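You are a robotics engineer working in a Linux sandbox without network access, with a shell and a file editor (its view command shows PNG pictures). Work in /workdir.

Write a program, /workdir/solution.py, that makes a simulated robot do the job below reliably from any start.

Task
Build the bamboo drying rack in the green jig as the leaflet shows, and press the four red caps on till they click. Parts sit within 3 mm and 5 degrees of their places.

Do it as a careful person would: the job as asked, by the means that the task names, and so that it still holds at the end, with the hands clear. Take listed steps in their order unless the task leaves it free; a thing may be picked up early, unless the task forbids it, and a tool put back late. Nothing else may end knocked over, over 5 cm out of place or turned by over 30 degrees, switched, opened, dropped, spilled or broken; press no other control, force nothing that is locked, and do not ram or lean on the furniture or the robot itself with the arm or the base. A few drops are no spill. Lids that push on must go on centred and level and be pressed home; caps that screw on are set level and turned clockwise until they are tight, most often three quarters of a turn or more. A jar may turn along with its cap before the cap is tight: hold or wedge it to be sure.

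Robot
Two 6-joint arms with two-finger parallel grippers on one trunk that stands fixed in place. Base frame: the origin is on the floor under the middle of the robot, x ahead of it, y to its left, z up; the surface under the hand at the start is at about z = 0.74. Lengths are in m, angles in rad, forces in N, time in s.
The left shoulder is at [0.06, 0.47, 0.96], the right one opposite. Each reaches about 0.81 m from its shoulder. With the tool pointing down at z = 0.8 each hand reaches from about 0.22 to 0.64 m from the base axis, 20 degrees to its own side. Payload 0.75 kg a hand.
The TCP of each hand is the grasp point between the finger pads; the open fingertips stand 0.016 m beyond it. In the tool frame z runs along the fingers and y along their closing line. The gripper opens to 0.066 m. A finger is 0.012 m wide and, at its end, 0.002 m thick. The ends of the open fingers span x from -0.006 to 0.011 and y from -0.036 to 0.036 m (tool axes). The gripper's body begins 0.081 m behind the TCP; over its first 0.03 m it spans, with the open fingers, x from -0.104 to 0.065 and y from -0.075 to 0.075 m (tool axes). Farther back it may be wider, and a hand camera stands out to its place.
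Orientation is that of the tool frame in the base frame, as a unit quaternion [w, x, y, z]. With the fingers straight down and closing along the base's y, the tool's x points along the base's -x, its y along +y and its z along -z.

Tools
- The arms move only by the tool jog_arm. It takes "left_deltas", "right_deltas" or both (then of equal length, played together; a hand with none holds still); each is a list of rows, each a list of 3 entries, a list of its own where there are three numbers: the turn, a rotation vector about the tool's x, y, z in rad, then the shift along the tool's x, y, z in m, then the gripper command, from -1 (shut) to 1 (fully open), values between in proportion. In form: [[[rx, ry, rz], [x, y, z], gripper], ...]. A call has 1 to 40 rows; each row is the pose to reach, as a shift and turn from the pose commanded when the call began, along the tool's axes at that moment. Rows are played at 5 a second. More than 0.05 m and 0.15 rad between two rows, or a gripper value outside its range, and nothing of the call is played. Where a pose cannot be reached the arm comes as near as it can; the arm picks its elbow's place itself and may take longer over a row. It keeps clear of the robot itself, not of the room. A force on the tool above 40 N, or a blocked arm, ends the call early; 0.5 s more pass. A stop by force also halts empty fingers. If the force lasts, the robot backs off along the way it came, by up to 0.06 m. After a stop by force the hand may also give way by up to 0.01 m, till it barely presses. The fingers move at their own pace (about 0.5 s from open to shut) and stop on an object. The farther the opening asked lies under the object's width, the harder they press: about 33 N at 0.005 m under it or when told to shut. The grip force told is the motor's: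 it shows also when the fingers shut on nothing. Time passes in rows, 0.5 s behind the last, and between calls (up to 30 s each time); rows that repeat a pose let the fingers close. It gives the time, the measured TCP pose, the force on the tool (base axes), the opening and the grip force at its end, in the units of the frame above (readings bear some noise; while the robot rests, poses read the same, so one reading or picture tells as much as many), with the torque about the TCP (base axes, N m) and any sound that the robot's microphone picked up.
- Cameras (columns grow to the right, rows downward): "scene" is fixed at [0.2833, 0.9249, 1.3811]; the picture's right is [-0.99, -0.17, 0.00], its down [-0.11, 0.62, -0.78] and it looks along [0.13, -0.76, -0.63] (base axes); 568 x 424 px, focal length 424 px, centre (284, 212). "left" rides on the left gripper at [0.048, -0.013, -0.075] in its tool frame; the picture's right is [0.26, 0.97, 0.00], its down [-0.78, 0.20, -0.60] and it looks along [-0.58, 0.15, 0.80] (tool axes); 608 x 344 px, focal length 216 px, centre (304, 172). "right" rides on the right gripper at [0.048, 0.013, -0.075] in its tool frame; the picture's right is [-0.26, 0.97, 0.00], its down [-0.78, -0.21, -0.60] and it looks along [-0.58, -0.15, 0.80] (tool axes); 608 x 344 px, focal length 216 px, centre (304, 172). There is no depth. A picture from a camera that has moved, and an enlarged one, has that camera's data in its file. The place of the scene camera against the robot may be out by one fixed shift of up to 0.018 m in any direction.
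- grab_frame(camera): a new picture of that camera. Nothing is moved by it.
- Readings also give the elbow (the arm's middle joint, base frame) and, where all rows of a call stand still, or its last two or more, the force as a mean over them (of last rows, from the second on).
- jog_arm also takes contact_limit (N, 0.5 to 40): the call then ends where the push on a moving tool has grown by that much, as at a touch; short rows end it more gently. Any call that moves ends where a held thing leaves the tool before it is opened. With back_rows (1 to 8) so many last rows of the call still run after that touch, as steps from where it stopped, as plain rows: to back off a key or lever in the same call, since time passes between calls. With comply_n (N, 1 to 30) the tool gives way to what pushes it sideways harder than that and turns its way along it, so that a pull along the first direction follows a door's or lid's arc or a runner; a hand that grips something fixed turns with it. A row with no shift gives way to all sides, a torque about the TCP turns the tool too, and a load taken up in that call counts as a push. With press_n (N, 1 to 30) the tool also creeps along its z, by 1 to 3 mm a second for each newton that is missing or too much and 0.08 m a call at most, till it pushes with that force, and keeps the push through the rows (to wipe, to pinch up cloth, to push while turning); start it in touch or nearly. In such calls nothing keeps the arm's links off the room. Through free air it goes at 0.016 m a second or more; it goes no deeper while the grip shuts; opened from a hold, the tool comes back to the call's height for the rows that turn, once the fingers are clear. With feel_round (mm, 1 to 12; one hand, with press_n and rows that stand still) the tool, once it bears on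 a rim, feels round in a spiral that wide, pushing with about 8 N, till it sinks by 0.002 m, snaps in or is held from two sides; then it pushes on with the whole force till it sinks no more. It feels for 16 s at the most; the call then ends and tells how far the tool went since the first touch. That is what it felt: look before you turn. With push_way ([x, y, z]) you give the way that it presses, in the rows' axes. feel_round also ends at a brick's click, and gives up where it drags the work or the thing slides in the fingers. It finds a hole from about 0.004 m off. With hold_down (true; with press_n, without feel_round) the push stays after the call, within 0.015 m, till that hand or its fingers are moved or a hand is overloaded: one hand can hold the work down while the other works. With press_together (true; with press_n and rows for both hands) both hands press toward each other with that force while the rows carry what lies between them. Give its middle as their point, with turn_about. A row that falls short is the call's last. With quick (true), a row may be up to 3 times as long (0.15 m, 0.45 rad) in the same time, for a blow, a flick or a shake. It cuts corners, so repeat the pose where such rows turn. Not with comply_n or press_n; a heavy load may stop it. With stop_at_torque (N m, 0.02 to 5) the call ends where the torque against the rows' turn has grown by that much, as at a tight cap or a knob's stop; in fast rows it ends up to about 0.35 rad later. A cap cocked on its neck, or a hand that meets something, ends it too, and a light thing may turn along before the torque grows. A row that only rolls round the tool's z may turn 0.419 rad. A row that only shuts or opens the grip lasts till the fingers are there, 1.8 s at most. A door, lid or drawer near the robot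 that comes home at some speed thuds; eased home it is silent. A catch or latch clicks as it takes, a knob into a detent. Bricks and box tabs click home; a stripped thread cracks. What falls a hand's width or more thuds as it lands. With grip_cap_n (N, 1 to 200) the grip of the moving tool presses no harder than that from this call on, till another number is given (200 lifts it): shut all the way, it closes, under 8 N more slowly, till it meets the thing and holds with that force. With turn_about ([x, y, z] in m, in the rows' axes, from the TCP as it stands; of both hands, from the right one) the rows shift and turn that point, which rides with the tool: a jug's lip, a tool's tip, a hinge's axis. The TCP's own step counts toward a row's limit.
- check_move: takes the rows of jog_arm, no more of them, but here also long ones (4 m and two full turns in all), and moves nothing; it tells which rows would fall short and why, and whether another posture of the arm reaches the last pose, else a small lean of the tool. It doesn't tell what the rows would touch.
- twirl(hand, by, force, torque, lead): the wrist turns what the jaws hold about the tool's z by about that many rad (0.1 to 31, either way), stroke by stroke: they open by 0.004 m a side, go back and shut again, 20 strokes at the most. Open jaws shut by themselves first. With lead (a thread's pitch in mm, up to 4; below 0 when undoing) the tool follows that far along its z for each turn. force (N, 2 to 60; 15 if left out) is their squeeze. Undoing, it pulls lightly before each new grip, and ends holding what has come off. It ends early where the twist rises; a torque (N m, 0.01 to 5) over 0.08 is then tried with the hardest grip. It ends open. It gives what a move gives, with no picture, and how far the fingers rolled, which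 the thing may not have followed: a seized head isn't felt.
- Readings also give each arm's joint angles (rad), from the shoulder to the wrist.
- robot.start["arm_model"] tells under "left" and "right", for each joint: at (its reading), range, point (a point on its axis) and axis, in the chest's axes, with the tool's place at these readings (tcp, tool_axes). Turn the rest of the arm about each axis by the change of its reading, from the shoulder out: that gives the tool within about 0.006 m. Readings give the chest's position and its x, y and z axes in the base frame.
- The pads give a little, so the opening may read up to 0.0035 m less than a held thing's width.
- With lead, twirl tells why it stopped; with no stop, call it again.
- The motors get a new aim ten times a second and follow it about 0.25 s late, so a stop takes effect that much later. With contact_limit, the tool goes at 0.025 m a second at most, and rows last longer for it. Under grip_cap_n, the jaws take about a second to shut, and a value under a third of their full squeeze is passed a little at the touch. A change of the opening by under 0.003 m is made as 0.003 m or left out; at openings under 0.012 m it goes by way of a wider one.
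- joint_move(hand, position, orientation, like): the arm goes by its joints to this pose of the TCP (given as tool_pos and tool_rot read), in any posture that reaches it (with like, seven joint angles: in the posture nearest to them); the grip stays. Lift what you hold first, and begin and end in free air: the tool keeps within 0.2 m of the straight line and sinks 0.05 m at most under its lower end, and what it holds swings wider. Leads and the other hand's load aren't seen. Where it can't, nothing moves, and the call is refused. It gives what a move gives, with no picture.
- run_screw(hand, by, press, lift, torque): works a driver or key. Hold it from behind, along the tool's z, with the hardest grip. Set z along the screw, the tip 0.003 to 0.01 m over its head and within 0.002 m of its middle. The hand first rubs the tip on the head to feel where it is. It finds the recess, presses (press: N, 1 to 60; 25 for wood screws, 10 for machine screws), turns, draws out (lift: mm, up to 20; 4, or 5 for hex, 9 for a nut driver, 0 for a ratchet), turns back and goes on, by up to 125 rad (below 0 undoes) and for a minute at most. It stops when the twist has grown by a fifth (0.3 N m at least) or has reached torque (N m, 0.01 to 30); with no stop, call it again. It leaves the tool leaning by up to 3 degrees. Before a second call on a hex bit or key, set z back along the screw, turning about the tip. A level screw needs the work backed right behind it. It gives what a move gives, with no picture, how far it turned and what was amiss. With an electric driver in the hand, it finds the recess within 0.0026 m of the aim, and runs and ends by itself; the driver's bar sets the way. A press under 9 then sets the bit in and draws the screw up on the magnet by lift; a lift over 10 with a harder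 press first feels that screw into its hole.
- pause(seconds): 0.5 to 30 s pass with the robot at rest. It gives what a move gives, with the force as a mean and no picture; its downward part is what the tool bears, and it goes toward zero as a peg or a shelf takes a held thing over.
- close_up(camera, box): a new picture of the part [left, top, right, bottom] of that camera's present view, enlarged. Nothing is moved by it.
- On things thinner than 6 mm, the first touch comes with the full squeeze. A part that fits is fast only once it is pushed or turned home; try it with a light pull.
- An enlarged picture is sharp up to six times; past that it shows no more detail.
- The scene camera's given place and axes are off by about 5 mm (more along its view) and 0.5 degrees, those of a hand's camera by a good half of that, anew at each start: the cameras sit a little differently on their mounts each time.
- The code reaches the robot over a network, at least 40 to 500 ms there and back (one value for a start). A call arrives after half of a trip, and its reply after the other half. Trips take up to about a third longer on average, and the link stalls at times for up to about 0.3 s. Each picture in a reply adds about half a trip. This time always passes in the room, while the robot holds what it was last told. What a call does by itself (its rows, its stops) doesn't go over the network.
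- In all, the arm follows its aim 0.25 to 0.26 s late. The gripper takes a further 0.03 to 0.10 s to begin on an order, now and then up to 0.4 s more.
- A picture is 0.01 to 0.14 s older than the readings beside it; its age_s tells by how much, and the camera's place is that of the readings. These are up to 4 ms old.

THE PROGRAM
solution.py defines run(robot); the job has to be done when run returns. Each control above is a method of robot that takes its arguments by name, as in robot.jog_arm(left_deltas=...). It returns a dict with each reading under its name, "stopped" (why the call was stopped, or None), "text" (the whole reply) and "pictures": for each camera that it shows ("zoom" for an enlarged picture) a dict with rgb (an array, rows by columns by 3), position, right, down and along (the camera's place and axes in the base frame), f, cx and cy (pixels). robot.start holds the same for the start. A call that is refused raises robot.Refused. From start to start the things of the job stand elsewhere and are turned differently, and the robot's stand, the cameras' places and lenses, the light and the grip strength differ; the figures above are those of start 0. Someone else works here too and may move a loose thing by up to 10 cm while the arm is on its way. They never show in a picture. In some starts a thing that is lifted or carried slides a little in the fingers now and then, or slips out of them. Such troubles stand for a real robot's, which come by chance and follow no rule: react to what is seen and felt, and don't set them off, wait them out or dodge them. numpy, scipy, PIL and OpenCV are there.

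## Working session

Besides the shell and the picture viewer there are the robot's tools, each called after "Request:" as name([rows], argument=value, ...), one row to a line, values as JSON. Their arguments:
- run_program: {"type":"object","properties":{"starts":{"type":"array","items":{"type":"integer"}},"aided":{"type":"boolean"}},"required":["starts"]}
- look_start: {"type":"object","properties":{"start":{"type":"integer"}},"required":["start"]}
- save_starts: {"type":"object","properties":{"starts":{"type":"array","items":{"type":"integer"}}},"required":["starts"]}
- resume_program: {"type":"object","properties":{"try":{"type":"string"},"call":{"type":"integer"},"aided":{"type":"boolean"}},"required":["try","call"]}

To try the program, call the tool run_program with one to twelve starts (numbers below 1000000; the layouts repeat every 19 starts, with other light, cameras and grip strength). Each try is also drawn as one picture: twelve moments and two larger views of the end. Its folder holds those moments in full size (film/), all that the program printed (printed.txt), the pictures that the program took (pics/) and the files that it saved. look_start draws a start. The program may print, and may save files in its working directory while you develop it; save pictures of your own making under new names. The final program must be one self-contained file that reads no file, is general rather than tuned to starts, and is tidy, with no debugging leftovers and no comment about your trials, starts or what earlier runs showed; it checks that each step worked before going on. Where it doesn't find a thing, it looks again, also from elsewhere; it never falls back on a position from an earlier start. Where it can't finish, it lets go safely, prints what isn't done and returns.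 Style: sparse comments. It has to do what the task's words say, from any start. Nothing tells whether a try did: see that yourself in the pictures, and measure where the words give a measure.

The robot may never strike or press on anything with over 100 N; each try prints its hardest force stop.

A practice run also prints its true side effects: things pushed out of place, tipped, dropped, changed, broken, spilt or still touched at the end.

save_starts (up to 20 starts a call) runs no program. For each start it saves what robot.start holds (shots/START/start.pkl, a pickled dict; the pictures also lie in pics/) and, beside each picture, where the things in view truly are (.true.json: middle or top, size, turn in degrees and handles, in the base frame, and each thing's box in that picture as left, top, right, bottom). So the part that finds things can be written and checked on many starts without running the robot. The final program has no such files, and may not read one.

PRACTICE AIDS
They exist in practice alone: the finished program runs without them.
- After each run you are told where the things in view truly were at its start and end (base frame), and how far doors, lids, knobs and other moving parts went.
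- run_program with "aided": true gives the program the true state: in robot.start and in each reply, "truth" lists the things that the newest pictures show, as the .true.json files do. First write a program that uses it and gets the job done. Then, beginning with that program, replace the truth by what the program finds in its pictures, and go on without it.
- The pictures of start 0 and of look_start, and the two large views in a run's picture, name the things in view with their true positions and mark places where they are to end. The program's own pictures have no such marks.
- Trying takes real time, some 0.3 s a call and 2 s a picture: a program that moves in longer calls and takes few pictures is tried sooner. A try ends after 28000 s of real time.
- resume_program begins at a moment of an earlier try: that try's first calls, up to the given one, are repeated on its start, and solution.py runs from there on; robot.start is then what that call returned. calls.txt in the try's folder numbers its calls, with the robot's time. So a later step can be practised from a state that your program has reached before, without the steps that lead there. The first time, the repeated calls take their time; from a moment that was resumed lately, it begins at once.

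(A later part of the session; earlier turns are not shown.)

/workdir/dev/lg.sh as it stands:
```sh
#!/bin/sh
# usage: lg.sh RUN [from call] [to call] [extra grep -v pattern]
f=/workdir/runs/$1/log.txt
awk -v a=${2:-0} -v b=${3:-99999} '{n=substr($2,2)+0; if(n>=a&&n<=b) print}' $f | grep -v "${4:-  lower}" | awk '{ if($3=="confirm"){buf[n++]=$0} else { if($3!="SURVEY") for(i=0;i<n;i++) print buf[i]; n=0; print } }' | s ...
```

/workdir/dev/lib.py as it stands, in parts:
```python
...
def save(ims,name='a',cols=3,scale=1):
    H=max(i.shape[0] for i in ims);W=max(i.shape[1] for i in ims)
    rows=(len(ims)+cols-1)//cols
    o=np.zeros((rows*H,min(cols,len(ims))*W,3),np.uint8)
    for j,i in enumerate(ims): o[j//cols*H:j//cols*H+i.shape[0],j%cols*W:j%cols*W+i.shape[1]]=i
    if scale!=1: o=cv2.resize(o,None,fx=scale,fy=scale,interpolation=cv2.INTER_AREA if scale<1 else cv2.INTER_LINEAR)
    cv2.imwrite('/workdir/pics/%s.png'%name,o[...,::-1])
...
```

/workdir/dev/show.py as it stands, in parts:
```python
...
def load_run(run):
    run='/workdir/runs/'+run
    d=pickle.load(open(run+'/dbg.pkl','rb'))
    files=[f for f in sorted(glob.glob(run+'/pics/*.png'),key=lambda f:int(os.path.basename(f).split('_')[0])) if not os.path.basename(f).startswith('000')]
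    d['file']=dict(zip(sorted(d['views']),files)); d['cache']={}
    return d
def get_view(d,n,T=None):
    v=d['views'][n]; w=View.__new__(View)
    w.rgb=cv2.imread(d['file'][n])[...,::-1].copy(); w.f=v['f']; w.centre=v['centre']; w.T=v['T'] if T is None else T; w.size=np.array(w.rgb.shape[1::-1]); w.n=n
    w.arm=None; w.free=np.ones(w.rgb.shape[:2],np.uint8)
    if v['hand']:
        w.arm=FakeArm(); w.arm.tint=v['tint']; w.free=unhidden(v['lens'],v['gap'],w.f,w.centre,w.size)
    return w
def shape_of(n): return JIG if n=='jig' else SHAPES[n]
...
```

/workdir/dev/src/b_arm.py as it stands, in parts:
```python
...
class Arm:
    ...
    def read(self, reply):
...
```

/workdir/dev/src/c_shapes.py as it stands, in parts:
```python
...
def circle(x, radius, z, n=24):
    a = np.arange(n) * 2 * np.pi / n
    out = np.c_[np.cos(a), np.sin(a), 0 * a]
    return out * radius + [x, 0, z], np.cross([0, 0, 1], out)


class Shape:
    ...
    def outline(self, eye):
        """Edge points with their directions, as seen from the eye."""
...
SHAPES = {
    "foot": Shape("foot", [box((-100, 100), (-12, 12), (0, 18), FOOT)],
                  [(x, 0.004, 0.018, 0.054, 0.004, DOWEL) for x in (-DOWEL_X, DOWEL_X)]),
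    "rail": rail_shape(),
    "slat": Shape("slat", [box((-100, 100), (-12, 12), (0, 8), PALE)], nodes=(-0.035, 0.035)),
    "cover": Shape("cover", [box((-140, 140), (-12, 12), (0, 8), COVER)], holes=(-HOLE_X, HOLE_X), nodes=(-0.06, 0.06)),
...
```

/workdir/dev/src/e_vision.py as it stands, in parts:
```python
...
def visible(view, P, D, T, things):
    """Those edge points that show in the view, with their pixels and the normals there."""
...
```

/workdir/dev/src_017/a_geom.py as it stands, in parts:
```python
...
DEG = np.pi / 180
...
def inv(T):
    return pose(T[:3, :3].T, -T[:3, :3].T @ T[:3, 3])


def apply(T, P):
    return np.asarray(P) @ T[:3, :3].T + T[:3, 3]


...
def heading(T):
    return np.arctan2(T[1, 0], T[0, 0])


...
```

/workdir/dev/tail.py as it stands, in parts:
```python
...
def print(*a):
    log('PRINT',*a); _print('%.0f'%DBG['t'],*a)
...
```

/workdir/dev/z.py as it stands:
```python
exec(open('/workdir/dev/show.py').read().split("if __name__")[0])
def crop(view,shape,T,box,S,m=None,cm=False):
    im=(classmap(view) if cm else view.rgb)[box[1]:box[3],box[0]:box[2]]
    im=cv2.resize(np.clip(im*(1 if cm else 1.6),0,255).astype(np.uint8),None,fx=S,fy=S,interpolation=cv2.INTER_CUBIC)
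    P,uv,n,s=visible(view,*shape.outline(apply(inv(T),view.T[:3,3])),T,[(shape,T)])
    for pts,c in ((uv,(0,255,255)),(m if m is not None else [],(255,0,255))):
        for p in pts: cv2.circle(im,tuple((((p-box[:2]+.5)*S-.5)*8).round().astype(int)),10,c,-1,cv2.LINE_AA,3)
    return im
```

View /workdir/runs/018_start1/film.png

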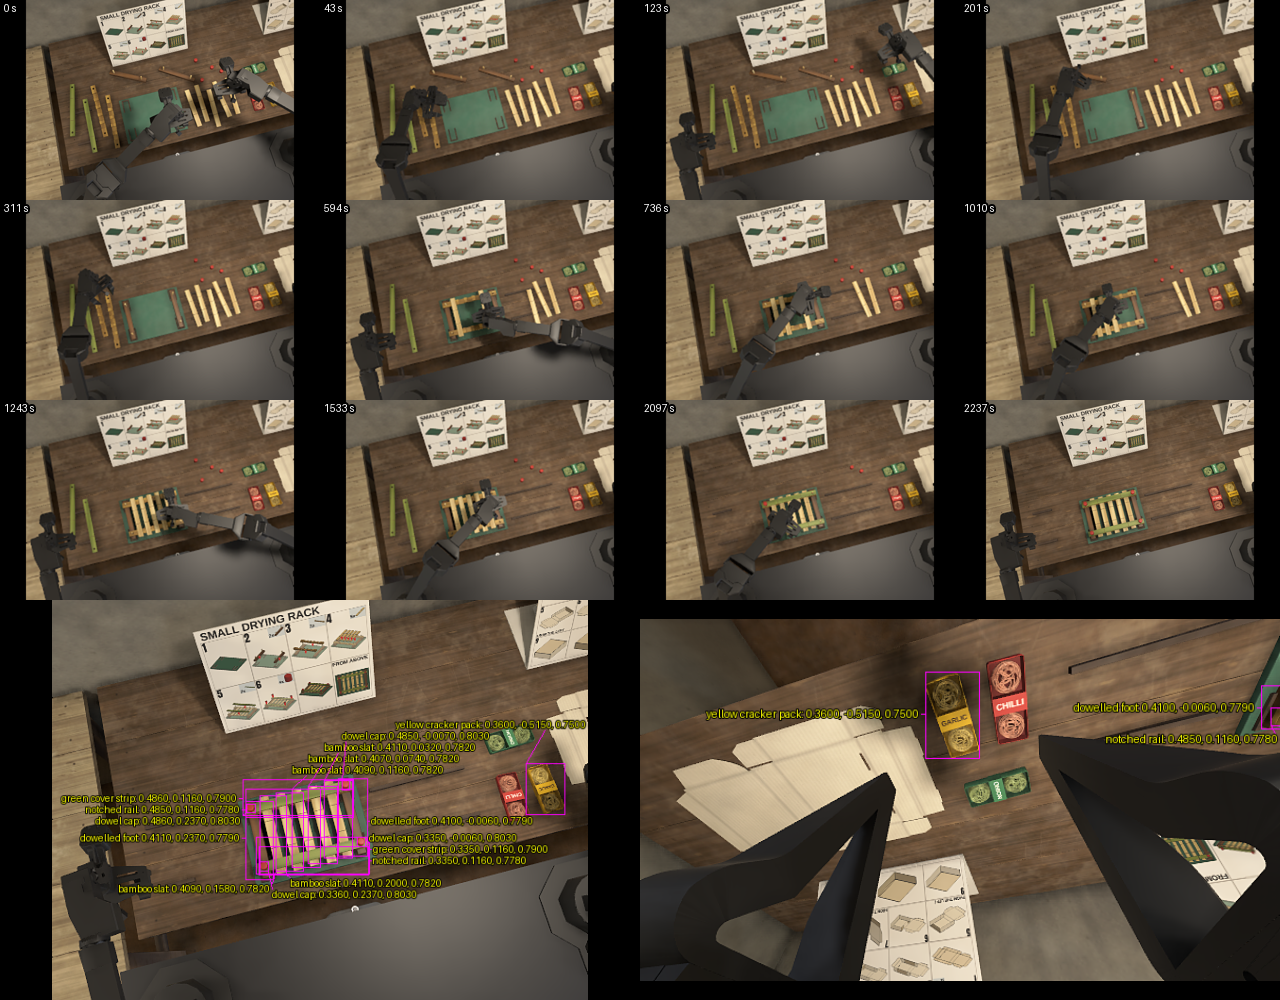

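```bash
cd /workdir && ls runs/018_start1; for r in 018_start1 018_start11; do echo $r; dev/lg.sh $r 0 2500 "  lower\|pregrasp" | grep "adjust\|VERIFY\|PECK\|TEXT\|PRINT\|SLID\|seated" | cut -c1-150; done
```

```text
calls.txt
dbg.pkl
film
film.png
log.txt
pics
printed.txt
solution.py
018_start1
#53 adjust 24 cost 119 [409.3 118.5 752.3] yaw 0.7 roll 0.0 pitch 0.0
#53 adjust 24 cost 115 [409.4 118.5 752.2] yaw 0.7 roll 0.0 pitch 0.0
#95 SLID fit 74 [1.2 0.2 -1.3] mm [0.3 -1.4 0. ] deg share 0.71 n 80
#105 seated foot [1. -1. -0.8] yaw -0.6 roll 0.3 pitch -0.7 lag 7.8
#112 VERIFY foot True [-0.4 -0.8 -0.1] yaw -0.0 roll -0.0 pitch 0.1
#133 SLID fit 86 [-0. -8.8 -5.2] mm [-6.2 -0.8 -2.6] deg share 0.74 n 181
#184 seated foot [-1.1 0.1 0.1] yaw 0.1 roll -0.4 pitch -0.4 lag 3.5
#190 VERIFY foot True [-0.5 0.5 0.9] yaw 0.2 roll -0.2 pitch 0.4
#220 PECK rail stirred left 24.9
#226 PECK rail 0 left 0.1
#226 seated rail [-1.1 -0.5 0.2] yaw 0.3 roll 0.8 pitch -0.3 lag 6.1
#233 VERIFY rail True [-0.8 0.5 0.3] yaw -179.6 roll 0.0 pitch -0.2
#267 SLID fit 124 [-1.8 -0.2 0.2] mm [-0.9 -0.4 0. ] deg share 0.89 n 117
#267 PECK rail stirred left 26.5
#274 PECK rail 0 left 0.7
#274 seated rail [0.3 1.4 1.7] yaw -0.0 roll -0.6 pitch -0.8 lag 9.8
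#281 VERIFY rail True [-1.6 -1.7 0.3] yaw -180.0 roll 0.0 pitch 0.1
#354 PECK slat 0 left 0.9
#354 seated slat [0.7 -0.1 0.9] yaw -0.1 roll 0.2 pitch 0.1 lag 7.1
#361 VERIFY slat True [0.4 -2. -1.3] yaw 0.1 roll 0.7 pitch -0.1
#440 PECK slat 0 left 0.9
#440 seated slat [-0.9 -1.6 0.9] yaw 0.0 roll 0.1 pitch -0.1 lag 7.0
#447 VERIFY slat True [-1. -2. -0.8] yaw 0.1 roll 0.4 pitch -0.1
#515 PECK slat 0 left -0.5
#515 seated slat [3.3 -1.5 -0.4] yaw 0.1 roll -0.5 pitch 0.5 lag 6.3
#522 VERIFY slat False [3.1 -2.5 -0.8] yaw 0.0 roll 0.1 pitch 0.2
#526 VERIFY slat False [3.1 -2.4 -0.9] yaw 0.1 roll 0.1 pitch 0.3
#556 PECK slat 0 left 7.8
#572 PECK slat 1 left 0.3
#572 seated slat [2.4 -0.1 0.3] yaw 0.3 roll -0.1 pitch 0.1 lag 5.2
#579 VERIFY slat False [2.3 -2.2 -1. ] yaw 0.1 roll 0.1 pitch 0.2
#583 VERIFY slat False [2.3 -2.3 -1. ] yaw 0.1 roll -0.1 pitch 0.2
#618 PECK slat 0 left 8.1
#628 PECK slat 1 left 4.5
#643 PECK slat 2 left 0.7
#643 seated slat [2.5 -0.1 0.7] yaw 0.3 roll -0.2 pitch 0.3 lag 6.9
#650 VERIFY slat False [2.7 -2.4 -1.2] yaw -0.1 roll 0.3 pitch 0.2
#654 VERIFY slat False [2.7 -2.5 -1.1] yaw -0.0 roll 0.1 pitch 0.2
#686 PECK slat 0 left -0.2
#686 seated slat [2.3 0.9 -0.2] yaw 0.4 roll -0.0 pitch 0.2 lag 10.0
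#693 VERIFY slat False [2.1 -2.4 -1. ] yaw 0.2 roll 0.1 pitch 0.4
#697 VERIFY slat False [2.1 -1.2 -0.5] yaw 0.2 roll -1.2 pitch 0.3
#728 PECK slat 0 left -0.2
#728 seated slat [2.5 0.9 -0.2] yaw 0.2 roll -0.1 pitch 0.1 lag 8.9
#735 VERIFY slat False [2.3 -0.4 -0.1] yaw 0.1 roll 2.6 pitch 0.3
#739 VERIFY slat False [2.2 -0.4 -1.2] yaw -0.0 roll -0.8 pitch 0.5
#770 PECK slat 0 left 0.0
#770 seated slat [-0.8 1. 0. ] yaw -0.1 roll 0.2 pitch -0.4 lag 6.7
#777 VERIFY slat True [-0.8 -0.5 -1.7] yaw -0.2 roll 1.6 pitch 0.5
#839 PECK slat 0 left 8.2
#850 PECK slat 1 left -1.4
#850 seated slat [1.2 0.1 -1.4] yaw 0.2 roll -0.3 pitch -0.1 lag 6.9
#857 VERIFY slat True [1.5 -0.5 -0.2] yaw -0.2 roll -0.0 pitch -0.2
#888 PECK slat 0 left 2.6
#890 SLID fit 323 [0.6 0.4 1.8] mm [-0.2 -2.9 -0.3] deg share 1.00 n 93
#901 PECK slat 1 left 6.9
#911 PECK slat 2 left 6.8
#922 PECK slat 3 left -0.2
#922 seated slat [2.8 1.8 0. ] yaw -0.1 roll 0.9 pitch 0.5 lag 9.3
#929 VERIFY slat False [2.8 -0.5 -0.4] yaw -0.4 roll -0.5 pitch 0.0
#934 VERIFY slat False [2.8 -0.5 -0.8] yaw -0.4 roll -1.1 pitch 0.1
#969 PECK slat 0 left 6.2
#981 PECK slat 1 left 5.9
#989 PECK slat 2 left 6.6
#998 PECK slat 3 left 6.2
#1009 PECK slat 4 left 5.8
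#1018 PECK slat 5 left 5.9
#1018 PRINT Trouble: a slat did not go in.
#1057 VERIFY slat False [1.4 -3.2 5.1] yaw 0.2 roll -16.3 pitch 0.5
#1121 PECK slat 0 left -0.6
#1121 seated slat [0.2 1.2 -0.6] yaw 0.3 roll 0.2 pitch 0.1 lag 8.5
#1128 VERIFY slat True [0.7 0.4 -0.4] yaw -0.1 roll -0.9 pitch 0.3
#1156 PECK cover stirred left 19.3
#1157 PECK cover 0 left 19.1
#1165 PECK cover stirred left 13.2
#1170 PECK cover 1 left -0.7
#1170 seated cover [2.3 0.4 -0.8] yaw 0.1 roll 0.3 pitch -0.1 lag 8.7
#1177 VERIFY cover True [-1.5 -1.3 -0.1] yaw -179.9 roll 1.6 pitch -0.4
#1194 SLID fit 419 [2.5 0.2 -1.8] mm [-1.6 -0.8 -0.1] deg share 0.95 n 105
#1203 PECK cover stirred left 18.0
#1204 PECK cover 0 left 17.9
#1214 PECK cover stirred left 18.1
#1215 PECK cover 1 left 18.0
#1223 PECK cover stirred left 18.2
#1224 PECK cover 2 left 17.9
#1236 PECK cover stirred left 18.1
#1237 PECK cover 3 left 17.9
#1247 PECK cover stirred left 18.3
#1248 PECK cover 4 left 17.9
#1263 PECK cover stirred left 9.8
#1268 PECK cover 5 left -1.9
#1268 seated cover [2.4 -1.5 -1.5] yaw -0.1 roll 0.1 pitch -1.2 lag 8.4
#1275 VERIFY cover True [-0.5 -0. 0.5] yaw 179.9 roll -0.5 pitch -0.0
#1320 PRINT Trouble: a cap has been moved.
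#1355 PRINT Trouble: a pose is out of reach.
#1404 PECK cap 0 left 1.9
#1405 TEXT None 
#1406 seated cap [-1. -0.5 0.8] yaw -0.4 roll 0.3 pitch -0.5 lag -0.1
#1412 VERIFY cap True [0.4 -0.9 1.5] yaw 75.0 roll -0.0 pitch 0.0
#1478 TEXT None 
#1478 PECK cap 0 left -0.6
#1479 seated cap [-0.6 -0.2 -0.7] yaw -0.3 roll -0.2 pitch -0.1 lag -0.1
#1485 VERIFY cap True [0.6 -0.4 0.9] yaw 45.0 roll 0.0 pitch 0.0
#1521 PECK cap 0 left -0.3
#1522 TEXT None 
#1523 seated cap [-0.2 -0.8 -0.8] yaw -0.1 roll 0.0 pitch -0.5 lag 0.1
#1529 VERIFY cap True [0.3 0.1 0.3] yaw 60.0 roll -0.0 pitch -0.0
#1565 PECK cap 0 left 0.7
#1566 TEXT None 
#1567 seated cap [0.3 -0.2 -0.1] yaw 0.0 roll -0.3 pitch -0.2 lag 0.1
#1573 VERIFY cap True [0.4 0.9 -0.3] yaw 30.0 roll -0.0 pitch -0.0
018_start11
#53 adjust 24 cost 194 [407. 118.1 751.1] yaw 0.1 roll 0.0 pitch 0.0
#53 adjust 24 cost 187 [407. 118. 750.9] yaw 0.1 roll 0.0 pitch 0.0
#96 SLID fit 74 [3. -0. 0.] mm [-0.3 -1. -0.1] deg share 0.98 n 60
#106 seated foot [-0.9 -0.2 -0.2] yaw 0.5 roll -0.5 pitch -0.9 lag 8.2
#113 VERIFY foot True [0.4 1.1 -0.6] yaw -0.0 roll 0.1 pitch 0.0
#149 seated foot [-1.8 -1.4 -0.6] yaw 0.5 roll -0.4 pitch -0.3 lag 3.4
#155 VERIFY foot True [-0.1 -0.6 0.9] yaw -0.0 roll -0.7 pitch 0.1
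#174 TEXT stopped in row 6 (left hand): the held thing left the tool; the commanded pose is now the measured one 
#174 PRINT Trouble: the left arm stopped.
#226 PECK rail stirred left 24.1
#233 PECK rail 0 left 0.0
#233 seated rail [1.2 -0.3 0.1] yaw -0.4 roll -0.1 pitch 0.0 lag 6.1
#240 VERIFY rail True [-0.1 -0.5 -0.4] yaw 179.8 roll -0.3 pitch 0.2
#271 SLID fit 134 [-0.5 0.1 0.4] mm [1.2 3.4 0.1] deg share 0.76 n 79
#271 PECK rail stirred left 25.8
#276 PECK rail stirred left 32.6
#281 PECK rail 1 left 17.3
#283 SLID fit 141 [-2. -0.3 4.5] mm [0.8 7.4 0.6] deg share 0.78 n 85
#287 PECK rail stirred left 31.0
#294 PECK rail 2 left 4.3
#304 PECK rail stirred left 24.3
#310 PECK rail 3 left 1.2
#310 seated rail [3.6 0.6 1.3] yaw 0.4 roll -0.2 pitch 0.1 lag 3.9
#316 VERIFY rail True [-0.3 -1.7 0.4] yaw 179.8 roll -0.3 pitch 0.1
#380 PECK slat 0 left 0.2
#380 seated slat [-0.1 -0.3 0.2] yaw -0.1 roll -0.1 pitch -0.1 lag 7.0
#387 VERIFY slat True [-0.4 0.3 -0.3] yaw 0.3 roll -0.7 pitch -0.3
#456 PECK slat 0 left 0.7
#456 seated slat [0.4 -1.4 0.7] yaw -0.2 roll -0.4 pitch 0.4 lag 6.6
#463 VERIFY slat True [0.3 -0.5 -0.5] yaw 0.1 roll -0.5 pitch -0.3
#529 PECK slat 0 left 0.1
#529 seated slat [-0.1 -1.1 0.1] yaw -0.2 roll -0.2 pitch 0.0 lag 5.9
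#536 VERIFY slat True [0.2 -0.3 -0.6] yaw -0.1 roll -0.4 pitch -0.5
#568 PECK slat 0 left 6.2
#578 PECK slat 1 left 2.5
#578 seated slat [1.9 1.8 3. ] yaw -0.0 roll 0.7 pitch 0.6 lag 11.7
#585 VERIFY slat False [2.3 2.2 3.9] yaw 0.5 roll 18.2 pitch 0.2
#650 PECK slat 0 left -0.6
#650 seated slat [0.9 -1.1 -0.6] yaw -0.6 roll -0.4 pitch -0.2 lag 6.7
#657 VERIFY slat True [0.6 -0.8 -0.5] yaw -0.3 roll 1.4 pitch -0.6
#687 PECK slat 0 left 6.5
#694 PECK slat 1 left 7.7
#701 PECK slat 2 left 8.2
#713 PECK slat 3 left 0.8
#713 seated slat [3.6 2.2 0.8] yaw -0.0 roll 1.0 pitch 0.7 lag 8.9
#720 VERIFY slat False [2.8 0.6 -0.5] yaw 0.2 roll 1.2 pitch -0.2
#725 VERIFY slat False [3.2 0.4 -1. ] yaw 0.0 roll 0.6 pitch -0.6
#753 PECK slat 0 left -0.3
#753 seated slat [-0.3 -0.7 -0.3] yaw -0.0 roll -0.3 pitch -0.0 lag 4.1
#760 VERIFY slat True [-0.4 -0.3 -0.7] yaw 0.1 roll -0.3 pitch -0.5
#789 PECK cover stirred left 19.2
#790 PECK cover 0 left 19.0
#795 PECK cover stirred left 19.3
#796 PECK cover 1 left 19.2
#803 PECK cover stirred left 13.2
#808 PECK cover 2 left 1.0
#808 seated cover [2.6 0.7 1.5] yaw -0.1 roll 0.5 pitch 1.1 lag 7.1
#815 VERIFY cover True [0.2 0.2 0.9] yaw 180.0 roll 0.6 pitch 0.0
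#832 TEXT stopped in row 5 (left hand): the held thing left the tool; the commanded pose is now the measured one 
#832 PRINT Trouble: the left arm stopped.
#887 PECK cover stirred left 12.1
#890 PECK cover 0 left 2.8
#903 PECK cover stirred left 11.9
#906 PECK cover 1 left 3.1
#915 PECK cover stirred left 22.1
#916 PECK cover 2 left 21.0
#924 SLID fit 356 [0. 0. 4.] mm [0.5 -3.2 0. ] deg share 0.97 n 95
#924 PECK cover stirred left 10.3
#936 PECK cover stirred left 21.2
#940 PECK cover 4 left 5.8
#942 SLID fit 363 [-1.9 0.3 14.5] mm [0.5 -0.1 0.3] deg share 0.96 n 76
#950 PECK cover stirred left 18.4
#951 PECK cover 5 left 18.2
#951 PRINT Trouble: a cover did not go in.
#1017 PECK cover stirred left 10.3
#1021 PECK cover 0 left 2.1
#1021 seated cover [1.7 0.2 1.8] yaw -0.1 roll 0.1 pitch -0.4 lag 6.4
#1028 VERIFY cover True [0. -1.2 0.6] yaw 179.7 roll -0.4 pitch 0.3
#1097 PECK cap 0 left 0.8
#1098 TEXT None 
#1099 seated cap [-0.5 -0.8 -0.3] yaw 0.1 roll 0.4 pitch -0.0 lag 0.0
#1105 VERIFY cap True [0.2 0.6 0.4] yaw -0.0 roll 0.0 pitch -0.0
#1173 TEXT None 
#1173 PECK cap 0 left 1.3
#1174 seated cap [0.3 -2.1 1.6] yaw -0.3 roll 0.1 pitch 0.4 lag 0.2
#1180 VERIFY cap True [1.3 -0.2 0.4] yaw -0.0 roll 0.0 pitch -0.0
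#1211 PECK cap 0 left 8.7
#1222 PECK cap 1 left -1.0
#1224 TEXT None 
#1225 seated cap [1.2 -1.6 -2. ] yaw -0.5 roll 0.4 pitch -0.5 lag 0.1
#1231 VERIFY cap True [-0.4 -0.5 -0.3] yaw 60.0 roll -0.0 pitch 0.0
#1263 PECK cap 0 left 2.1
#1264 TEXT None 
#1265 seated cap [1.8 -1. 1.6] yaw -0.2 roll -0.0 pitch -0.2 lag 0.5
#1271 VERIFY cap True [0.1 0.3 0.1] yaw 60.0 roll 0.0 pitch 0.0
```

```bash
cd /workdir && dev/lg.sh 018_start1 1128 1275 "  lower\|pregrasp\|  slid" | head -40; cat > /tmp/c.py <<'E'
exec(open('/workdir/dev/z.py').read())
d=load_run('018_start1')
ims=[]
for i in map(int,sys.argv[1:]):
    f=d['fits'][i]; n,T,_,_=f['views'][0]; v=get_view(d,n,T)
    ims.append(crop(v,SHAPES[f['pieces'][0][0]],f['T'],np.array([200,0,420,300]),3,f['matches'][0]))
save(ims,cols=2)
E
```

```text
#1128 confirm slat fit 392 [411.2 35. 777.8] yaw 0.6 roll -0.9 pitch 0.3 share 0.91 shown 1.00 colour 0.95
#1128 VERIFY slat True [0.7 0.4 -0.4] yaw -0.1 roll -0.9 pitch 0.3
#1132 confirm cover fit 399 [428.4 440.8 754.5] yaw 0.9 roll 0.1 pitch 0.2 share 0.99 shown 1.00 colour 0.99
#1132 WAY direct cover [428.4 440.8 754.5] yaw 0.9 roll 0.1 pitch 0.2 left cost 0.1 lean 5 at [-22. 0. 17.5] open 0.044 -> [485. 119.3 786.2] yaw -89.3 roll 0.0 pitch 0.0
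#1144 picked cover gap 22.9
#1147 in_hand fit 401 [-0.1 0.5 0.1] mm [-0.3 -0.8 0. ] deg share 0.95 n 104
#1149 in_hand fit 403 [-0.2 0.4 0.4] mm [-0.4 -0.6 0.1] deg share 0.96 n 105
#1149 anchor [0.8 2.5 0.9] mm [-0. 0.1 0.2] deg
#1156 in_hand fit 406 [-0.2 0.5 0.5] mm [-0.4 -0.8 0. ] deg share 0.95 n 86
#1156 PECK cover stirred left 19.3
#1157 PECK cover 0 left 19.1
#1159 in_hand fit 408 [-0.4 0.1 0.8] mm [-0.1 -0.5 0.2] deg share 0.93 n 98
#1159 anchor [0.7 2.9 1.4] mm [-0. 0.1 0.1] deg
#1165 in_hand fit 411 [-0.4 0.3 0.4] mm [-0.1 0.1 0.2] deg share 0.91 n 97
#1165 PECK cover stirred left 13.2
#1170 PECK cover 1 left -0.7
#1170 seated cover [2.3 0.4 -0.8] yaw 0.1 roll 0.3 pitch -0.1 lag 8.7
#1177 confirm cover fit 415 [485.7 118. 786.1] yaw -89.1 roll 1.6 pitch -0.4 share 0.95 shown 0.97 colour 0.94
#1177 VERIFY cover True [-1.5 -1.3 -0.1] yaw -179.9 roll 1.6 pitch -0.4
#1181 confirm cover fit 416 [529. 514.1 753.7] yaw -7.0 roll -0.0 pitch -4.2 share 0.99 shown 1.00 colour 0.99
#1181 WAY direct cover [529. 514.1 753.7] yaw -7.0 roll -0.0 pitch -4.2 left cost 0.0 lean 0 at [21. 0. 17.] open 0.044 -> [335. 117.4 786.2] yaw -89.3 roll 0.0 pitch 0.0
#1191 picked cover gap 22.9
#1194 in_hand fit 418 [1. -0.1 -0.1] mm [-0.9 -0.4 0. ] deg share 0.90 n 98
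#1194 SLID fit 419 [2.5 0.2 -1.8] mm [-1.6 -0.8 -0.1] deg share 0.95 n 105
#1196 in_hand fit 420 [0.1 0.4 -0.2] mm [-0.9 -0.1 -0.1] deg share 0.95 n 105
#1196 anchor [1.4 0.5 0.6] mm [-0. 0. 0.] deg
#1203 in_hand fit 423 [-0. 0.4 0.1] mm [-0.7 0.3 -0.1] deg share 0.96 n 107
#1203 PECK cover stirred left 18.0
#1204 PECK cover 0 left 17.9
#1206 in_hand fit 425 [-0.1 0.2 0.2] mm [-0.7 -0.4 -0.1] deg share 0.95 n 105
#1206 anchor [1.5 1.9 0.9] mm [-0. 0. 0.1] deg
#1214 in_hand fit 428 [-0.1 0.4 0.2] mm [-0.8 -0.3 -0.1] deg share 0.97 n 108
#1214 PECK cover stirred left 18.1
#1215 PECK cover 1 left 18.0
#1217 in_hand fit 430 [-0. 0.3 0.3] mm [-0.8 -0.6 -0.1] deg share 0.95 n 105
#1217 anchor [1.5 1.4 0.9] mm [-0. 0. 0.1] deg
#1223 in_hand fit 433 [-0.1 0.3 0.4] mm [-0.7 -0.3 -0. ] deg share 0.93 n 103
#1223 PECK cover stirred left 18.2
#1224 PECK cover 2 left 17.9
#1226 in_hand fit 435 [-0.2 0.2 0.6] mm [-0.7 -0.4 0. ] deg share 0.94 n 103
```

```bash
cd /workdir && python /tmp/c.py 403 420; dev/lg.sh 018_start1 1149 1157 xxx | grep lower
```

```text
#1149 lower [-0.3 7. -42.1] [0.54, 0.01, 0.2] lag 4.6 free 3.0 F [1.3 -2.2 2.4]
#1150 lower [1.3 5.3 -36.9] [0.47, -0.02, 0.12] lag 5.3 free 3.0 F [1. -2.2 2.4]
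#1151 lower [0.1 1.8 -31.5] [0.21, -0.04, 0.05] lag 5.4 free 3.0 F [1.7 -0.7 1.6]
#1152 lower [0.6 0. -28.1] [0.21, -0.1, 0.02] lag 5.6 free 3.0 F [1.6 -1.4 1.9]
#1153 lower [0.2 -0.1 -25.4] [0.18, -0.11, -0.0] lag 5.4 free 3.0 F [1.1 -1.1 1.8]
#1154 lower [-0.1 -0.4 -22.9] [-0.02, 0.02, 0.12] lag 4.7 free 3.0 F [1.5 -0.6 1.8]
#1157 lower [-1.5 -0.6 -19.1] [0.0, 0.0, 0.0] lag 18.9 free 6.2 F [-7.2 5.7 18.7]
```

View /workdir/pics/a.png

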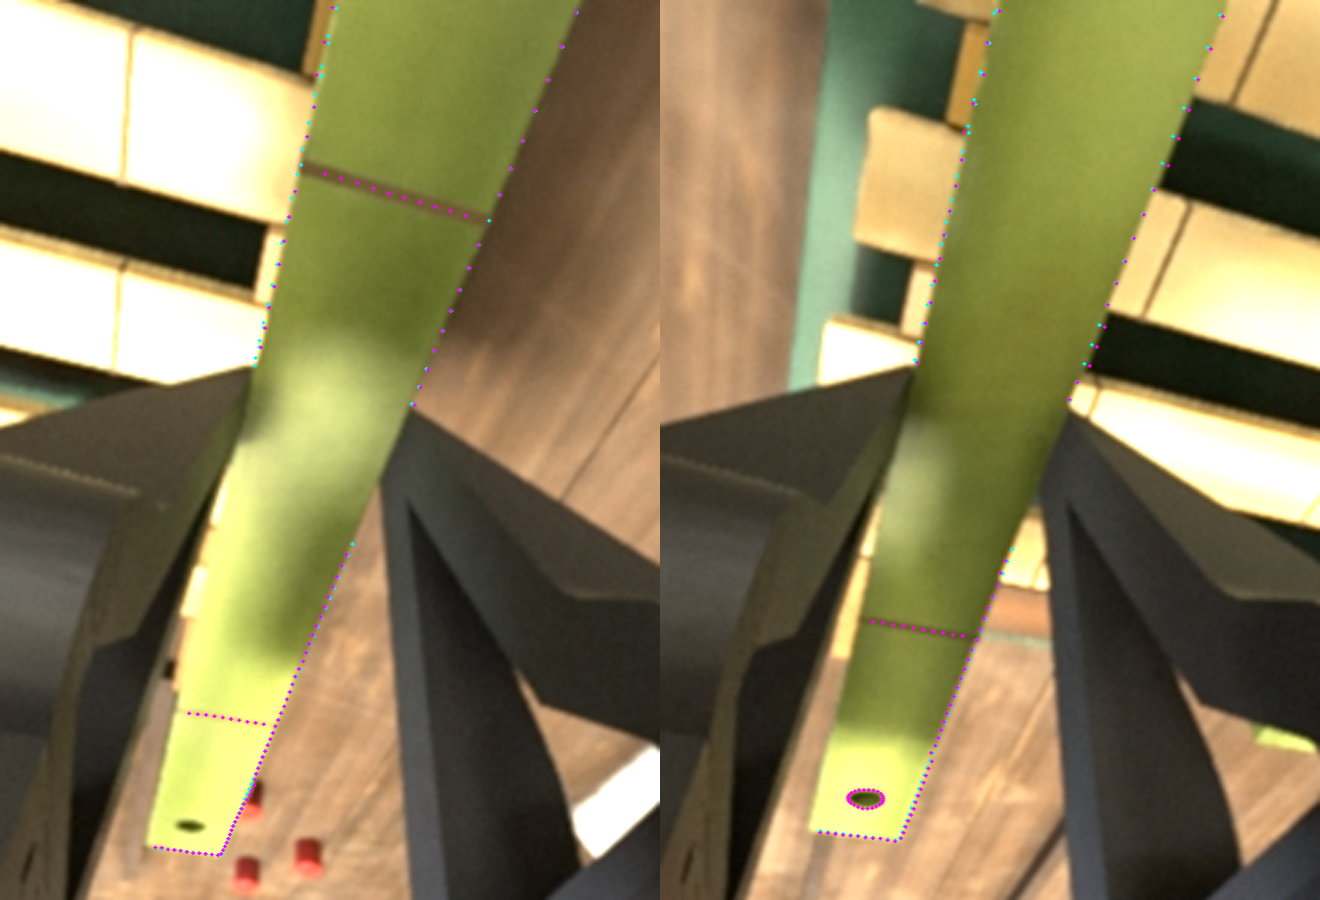

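```bash
cd /workdir && dev/lg.sh 018_start1 354 361 "  lower"; dev/lg.sh 018_start1 226 281 "  lower" | grep "confirm\|anchor"; python - <<'E'
exec(open('/workdir/dev/show.py').read().split("if __name__")[0])
np.set_printoptions(precision=1,suppress=True,linewidth=200)
d=load_run('018_start1')
for i,f in enumerate(d['fits']):
    if 355<=f['views'][0][0]<=361 or 227<=f['views'][0][0]<=233: print(i,f['pieces'][0][0],[v[0] for v in f['views']],f['T'][:3,3]*1e3,'yaw %.1f share %.2f'%(heading(f['T'])/DEG,f['share']),(f['errors']*[1e3,1e3,1e3,1]).round(1).tolist())
E
```

```text
#354 PECK slat 0 left 0.9
#354 seated slat [0.7 -0.1 0.9] yaw -0.1 roll 0.2 pitch 0.1 lag 7.1
#361 confirm slat fit 149 [408.7 200.5 776.9] yaw 0.8 roll 0.7 pitch -0.1 share 0.94 shown 1.00 colour 0.97
#361 VERIFY slat True [0.4 -2. -1.3] yaw 0.1 roll 0.7 pitch -0.1
#233 confirm rail fit 112 [483.9 118.7 770.5] yaw -88.9 roll 0.0 pitch -0.2 share 0.81 shown 1.00 colour 0.76
#237 confirm rail fit 116 [423.7 325.6 741.8] yaw -0.0 roll 0.0 pitch 0.2 share 0.90 shown 1.00 colour 0.84
#255 anchor [1.2 -0.3 -1. ] mm [0. 0. -0.] deg
#281 confirm rail fit 127 [336.1 115.9 770.5] yaw -89.2 roll 0.0 pitch 0.1 share 0.75 shown 0.97 colour 0.79
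110 jig [231] [408.5 119.3 752. ] yaw 0.7 share 0.68 [[-0.0, 0.0, -0.0, -0.3]]
111 jig [233] [409.2 118.2 751.1] yaw 0.8 share 0.52 [[-0.0, -0.0, -0.0, 0.8]]
112 rail [231, 233] [483.9 118.7 770.5] yaw -88.9 share 0.81 [[0.3, -0.2, -0.1, 0.4], [-0.3, 0.2, 0.1, 0.4]]
113 foot [231, 233] [410.1  -4.4 752. ] yaw 0.8 share 0.39 [[-0.0, 0.0, -0.0, 0.0], [0.0, -0.0, -0.0, 1.0]]
114 foot [231, 233] [406.9 240.9 753.2] yaw 0.8 share 0.57 [[0.0, 0.0, 0.0, -0.6], [-0.0, -0.0, -0.0, 0.9]]
115 rail [231, 233] [483.9 118.9 771. ] yaw -88.9 share 0.73 [[0.0, -0.0, 0.0, 0.2], [-0.0, 0.0, 0.0, 0.5]]
145 jig [359] [409.7 118.2 752.9] yaw 0.9 share 0.68 [[0.0, -0.0, 0.0, 0.1]]
146 jig [361] [410.2 118.2 753.6] yaw 0.8 share 0.65 [[0.0, -0.0, 0.0, 0.2]]
147 slat [361, 359] [408.8 200.7 777.4] yaw 0.9 share 0.90 [[0.0, 0.2, -0.0, 1.2], [-0.0, -0.2, 0.0, 0.7]]
148 slat [361, 359] [408.8 200.8 777.3] yaw 0.9 share 0.92 [[-0.0, 0.2, 0.0, 1.2], [0.0, -0.2, -0.0, 0.7]]
149 slat [361, 359] [408.7 200.5 776.9] yaw 0.8 share 0.94 [[0.1, 0.1, 0.1, -0.0], [-0.1, -0.1, -0.1, 1.4]]
150 foot [359, 361] [410.3  -4.4 752. ] yaw 0.8 share 0.90 [[-0.0, 0.0, -0.0, 0.0], [0.0, 0.0, 0.0, 0.0]]
151 foot [359, 361] [408.6 240.  753. ] yaw 0.7 share 0.42 [[0.0, -0.0, -0.0, -0.5], [-0.0, 0.0, -0.0, -0.1]]
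152 rail [359, 361] [484.1 117.8 770.9] yaw -89.0 share 0.89 [[0.0, -0.0, 0.0, 0.3], [-0.0, 0.0, -0.0, 0.5]]
153 rail [359, 361] [335.9 116.1 770.7] yaw -89.2 share 0.75 [[-0.0, 0.0, 0.0, 0.3], [0.0, -0.0, -0.0, 0.2]]
```

```bash
cd /workdir && cat > /tmp/j.py <<'E'
exec(open('/workdir/dev/show.py').read().split("if __name__")[0])
d=load_run(sys.argv[1]); ims=[]
for i in map(int,sys.argv[2:]):
    f=d['fits'][i]
    for (n,T,_,_),m,e in list(zip(f['views'],f['matches'],f['errors']))[:1]:
        v=get_view(d,n,T); S=2
        im=cv2.resize(np.clip(v.rgb*1.3,0,255).astype(np.uint8),None,fx=S,fy=S,interpolation=cv2.INTER_CUBIC)
        things=[(shape_of(k),f['T']@o) for k,o in f['pieces']]
        for sh,T in things:
            P,uv,_,_=visible(v,*sh.outline(apply(inv(T),v.T[:3,3])),T,things)
            for p in uv: cv2.circle(im,tuple((((p+.5)*S-.5)*8).round().astype(int)),7,(0,255,255),-1,cv2.LINE_AA,3)
        for p in m: cv2.circle(im,tuple((((p+.5)*S-.5)*8).round().astype(int)),8,(255,0,255),-1,cv2.LINE_AA,3)
        ims.append(im)
save(ims,cols=1)
E
cp /tmp/j.py dev/j.py; python dev/j.py 018_start1 146 111
```

```text
(no output)
```

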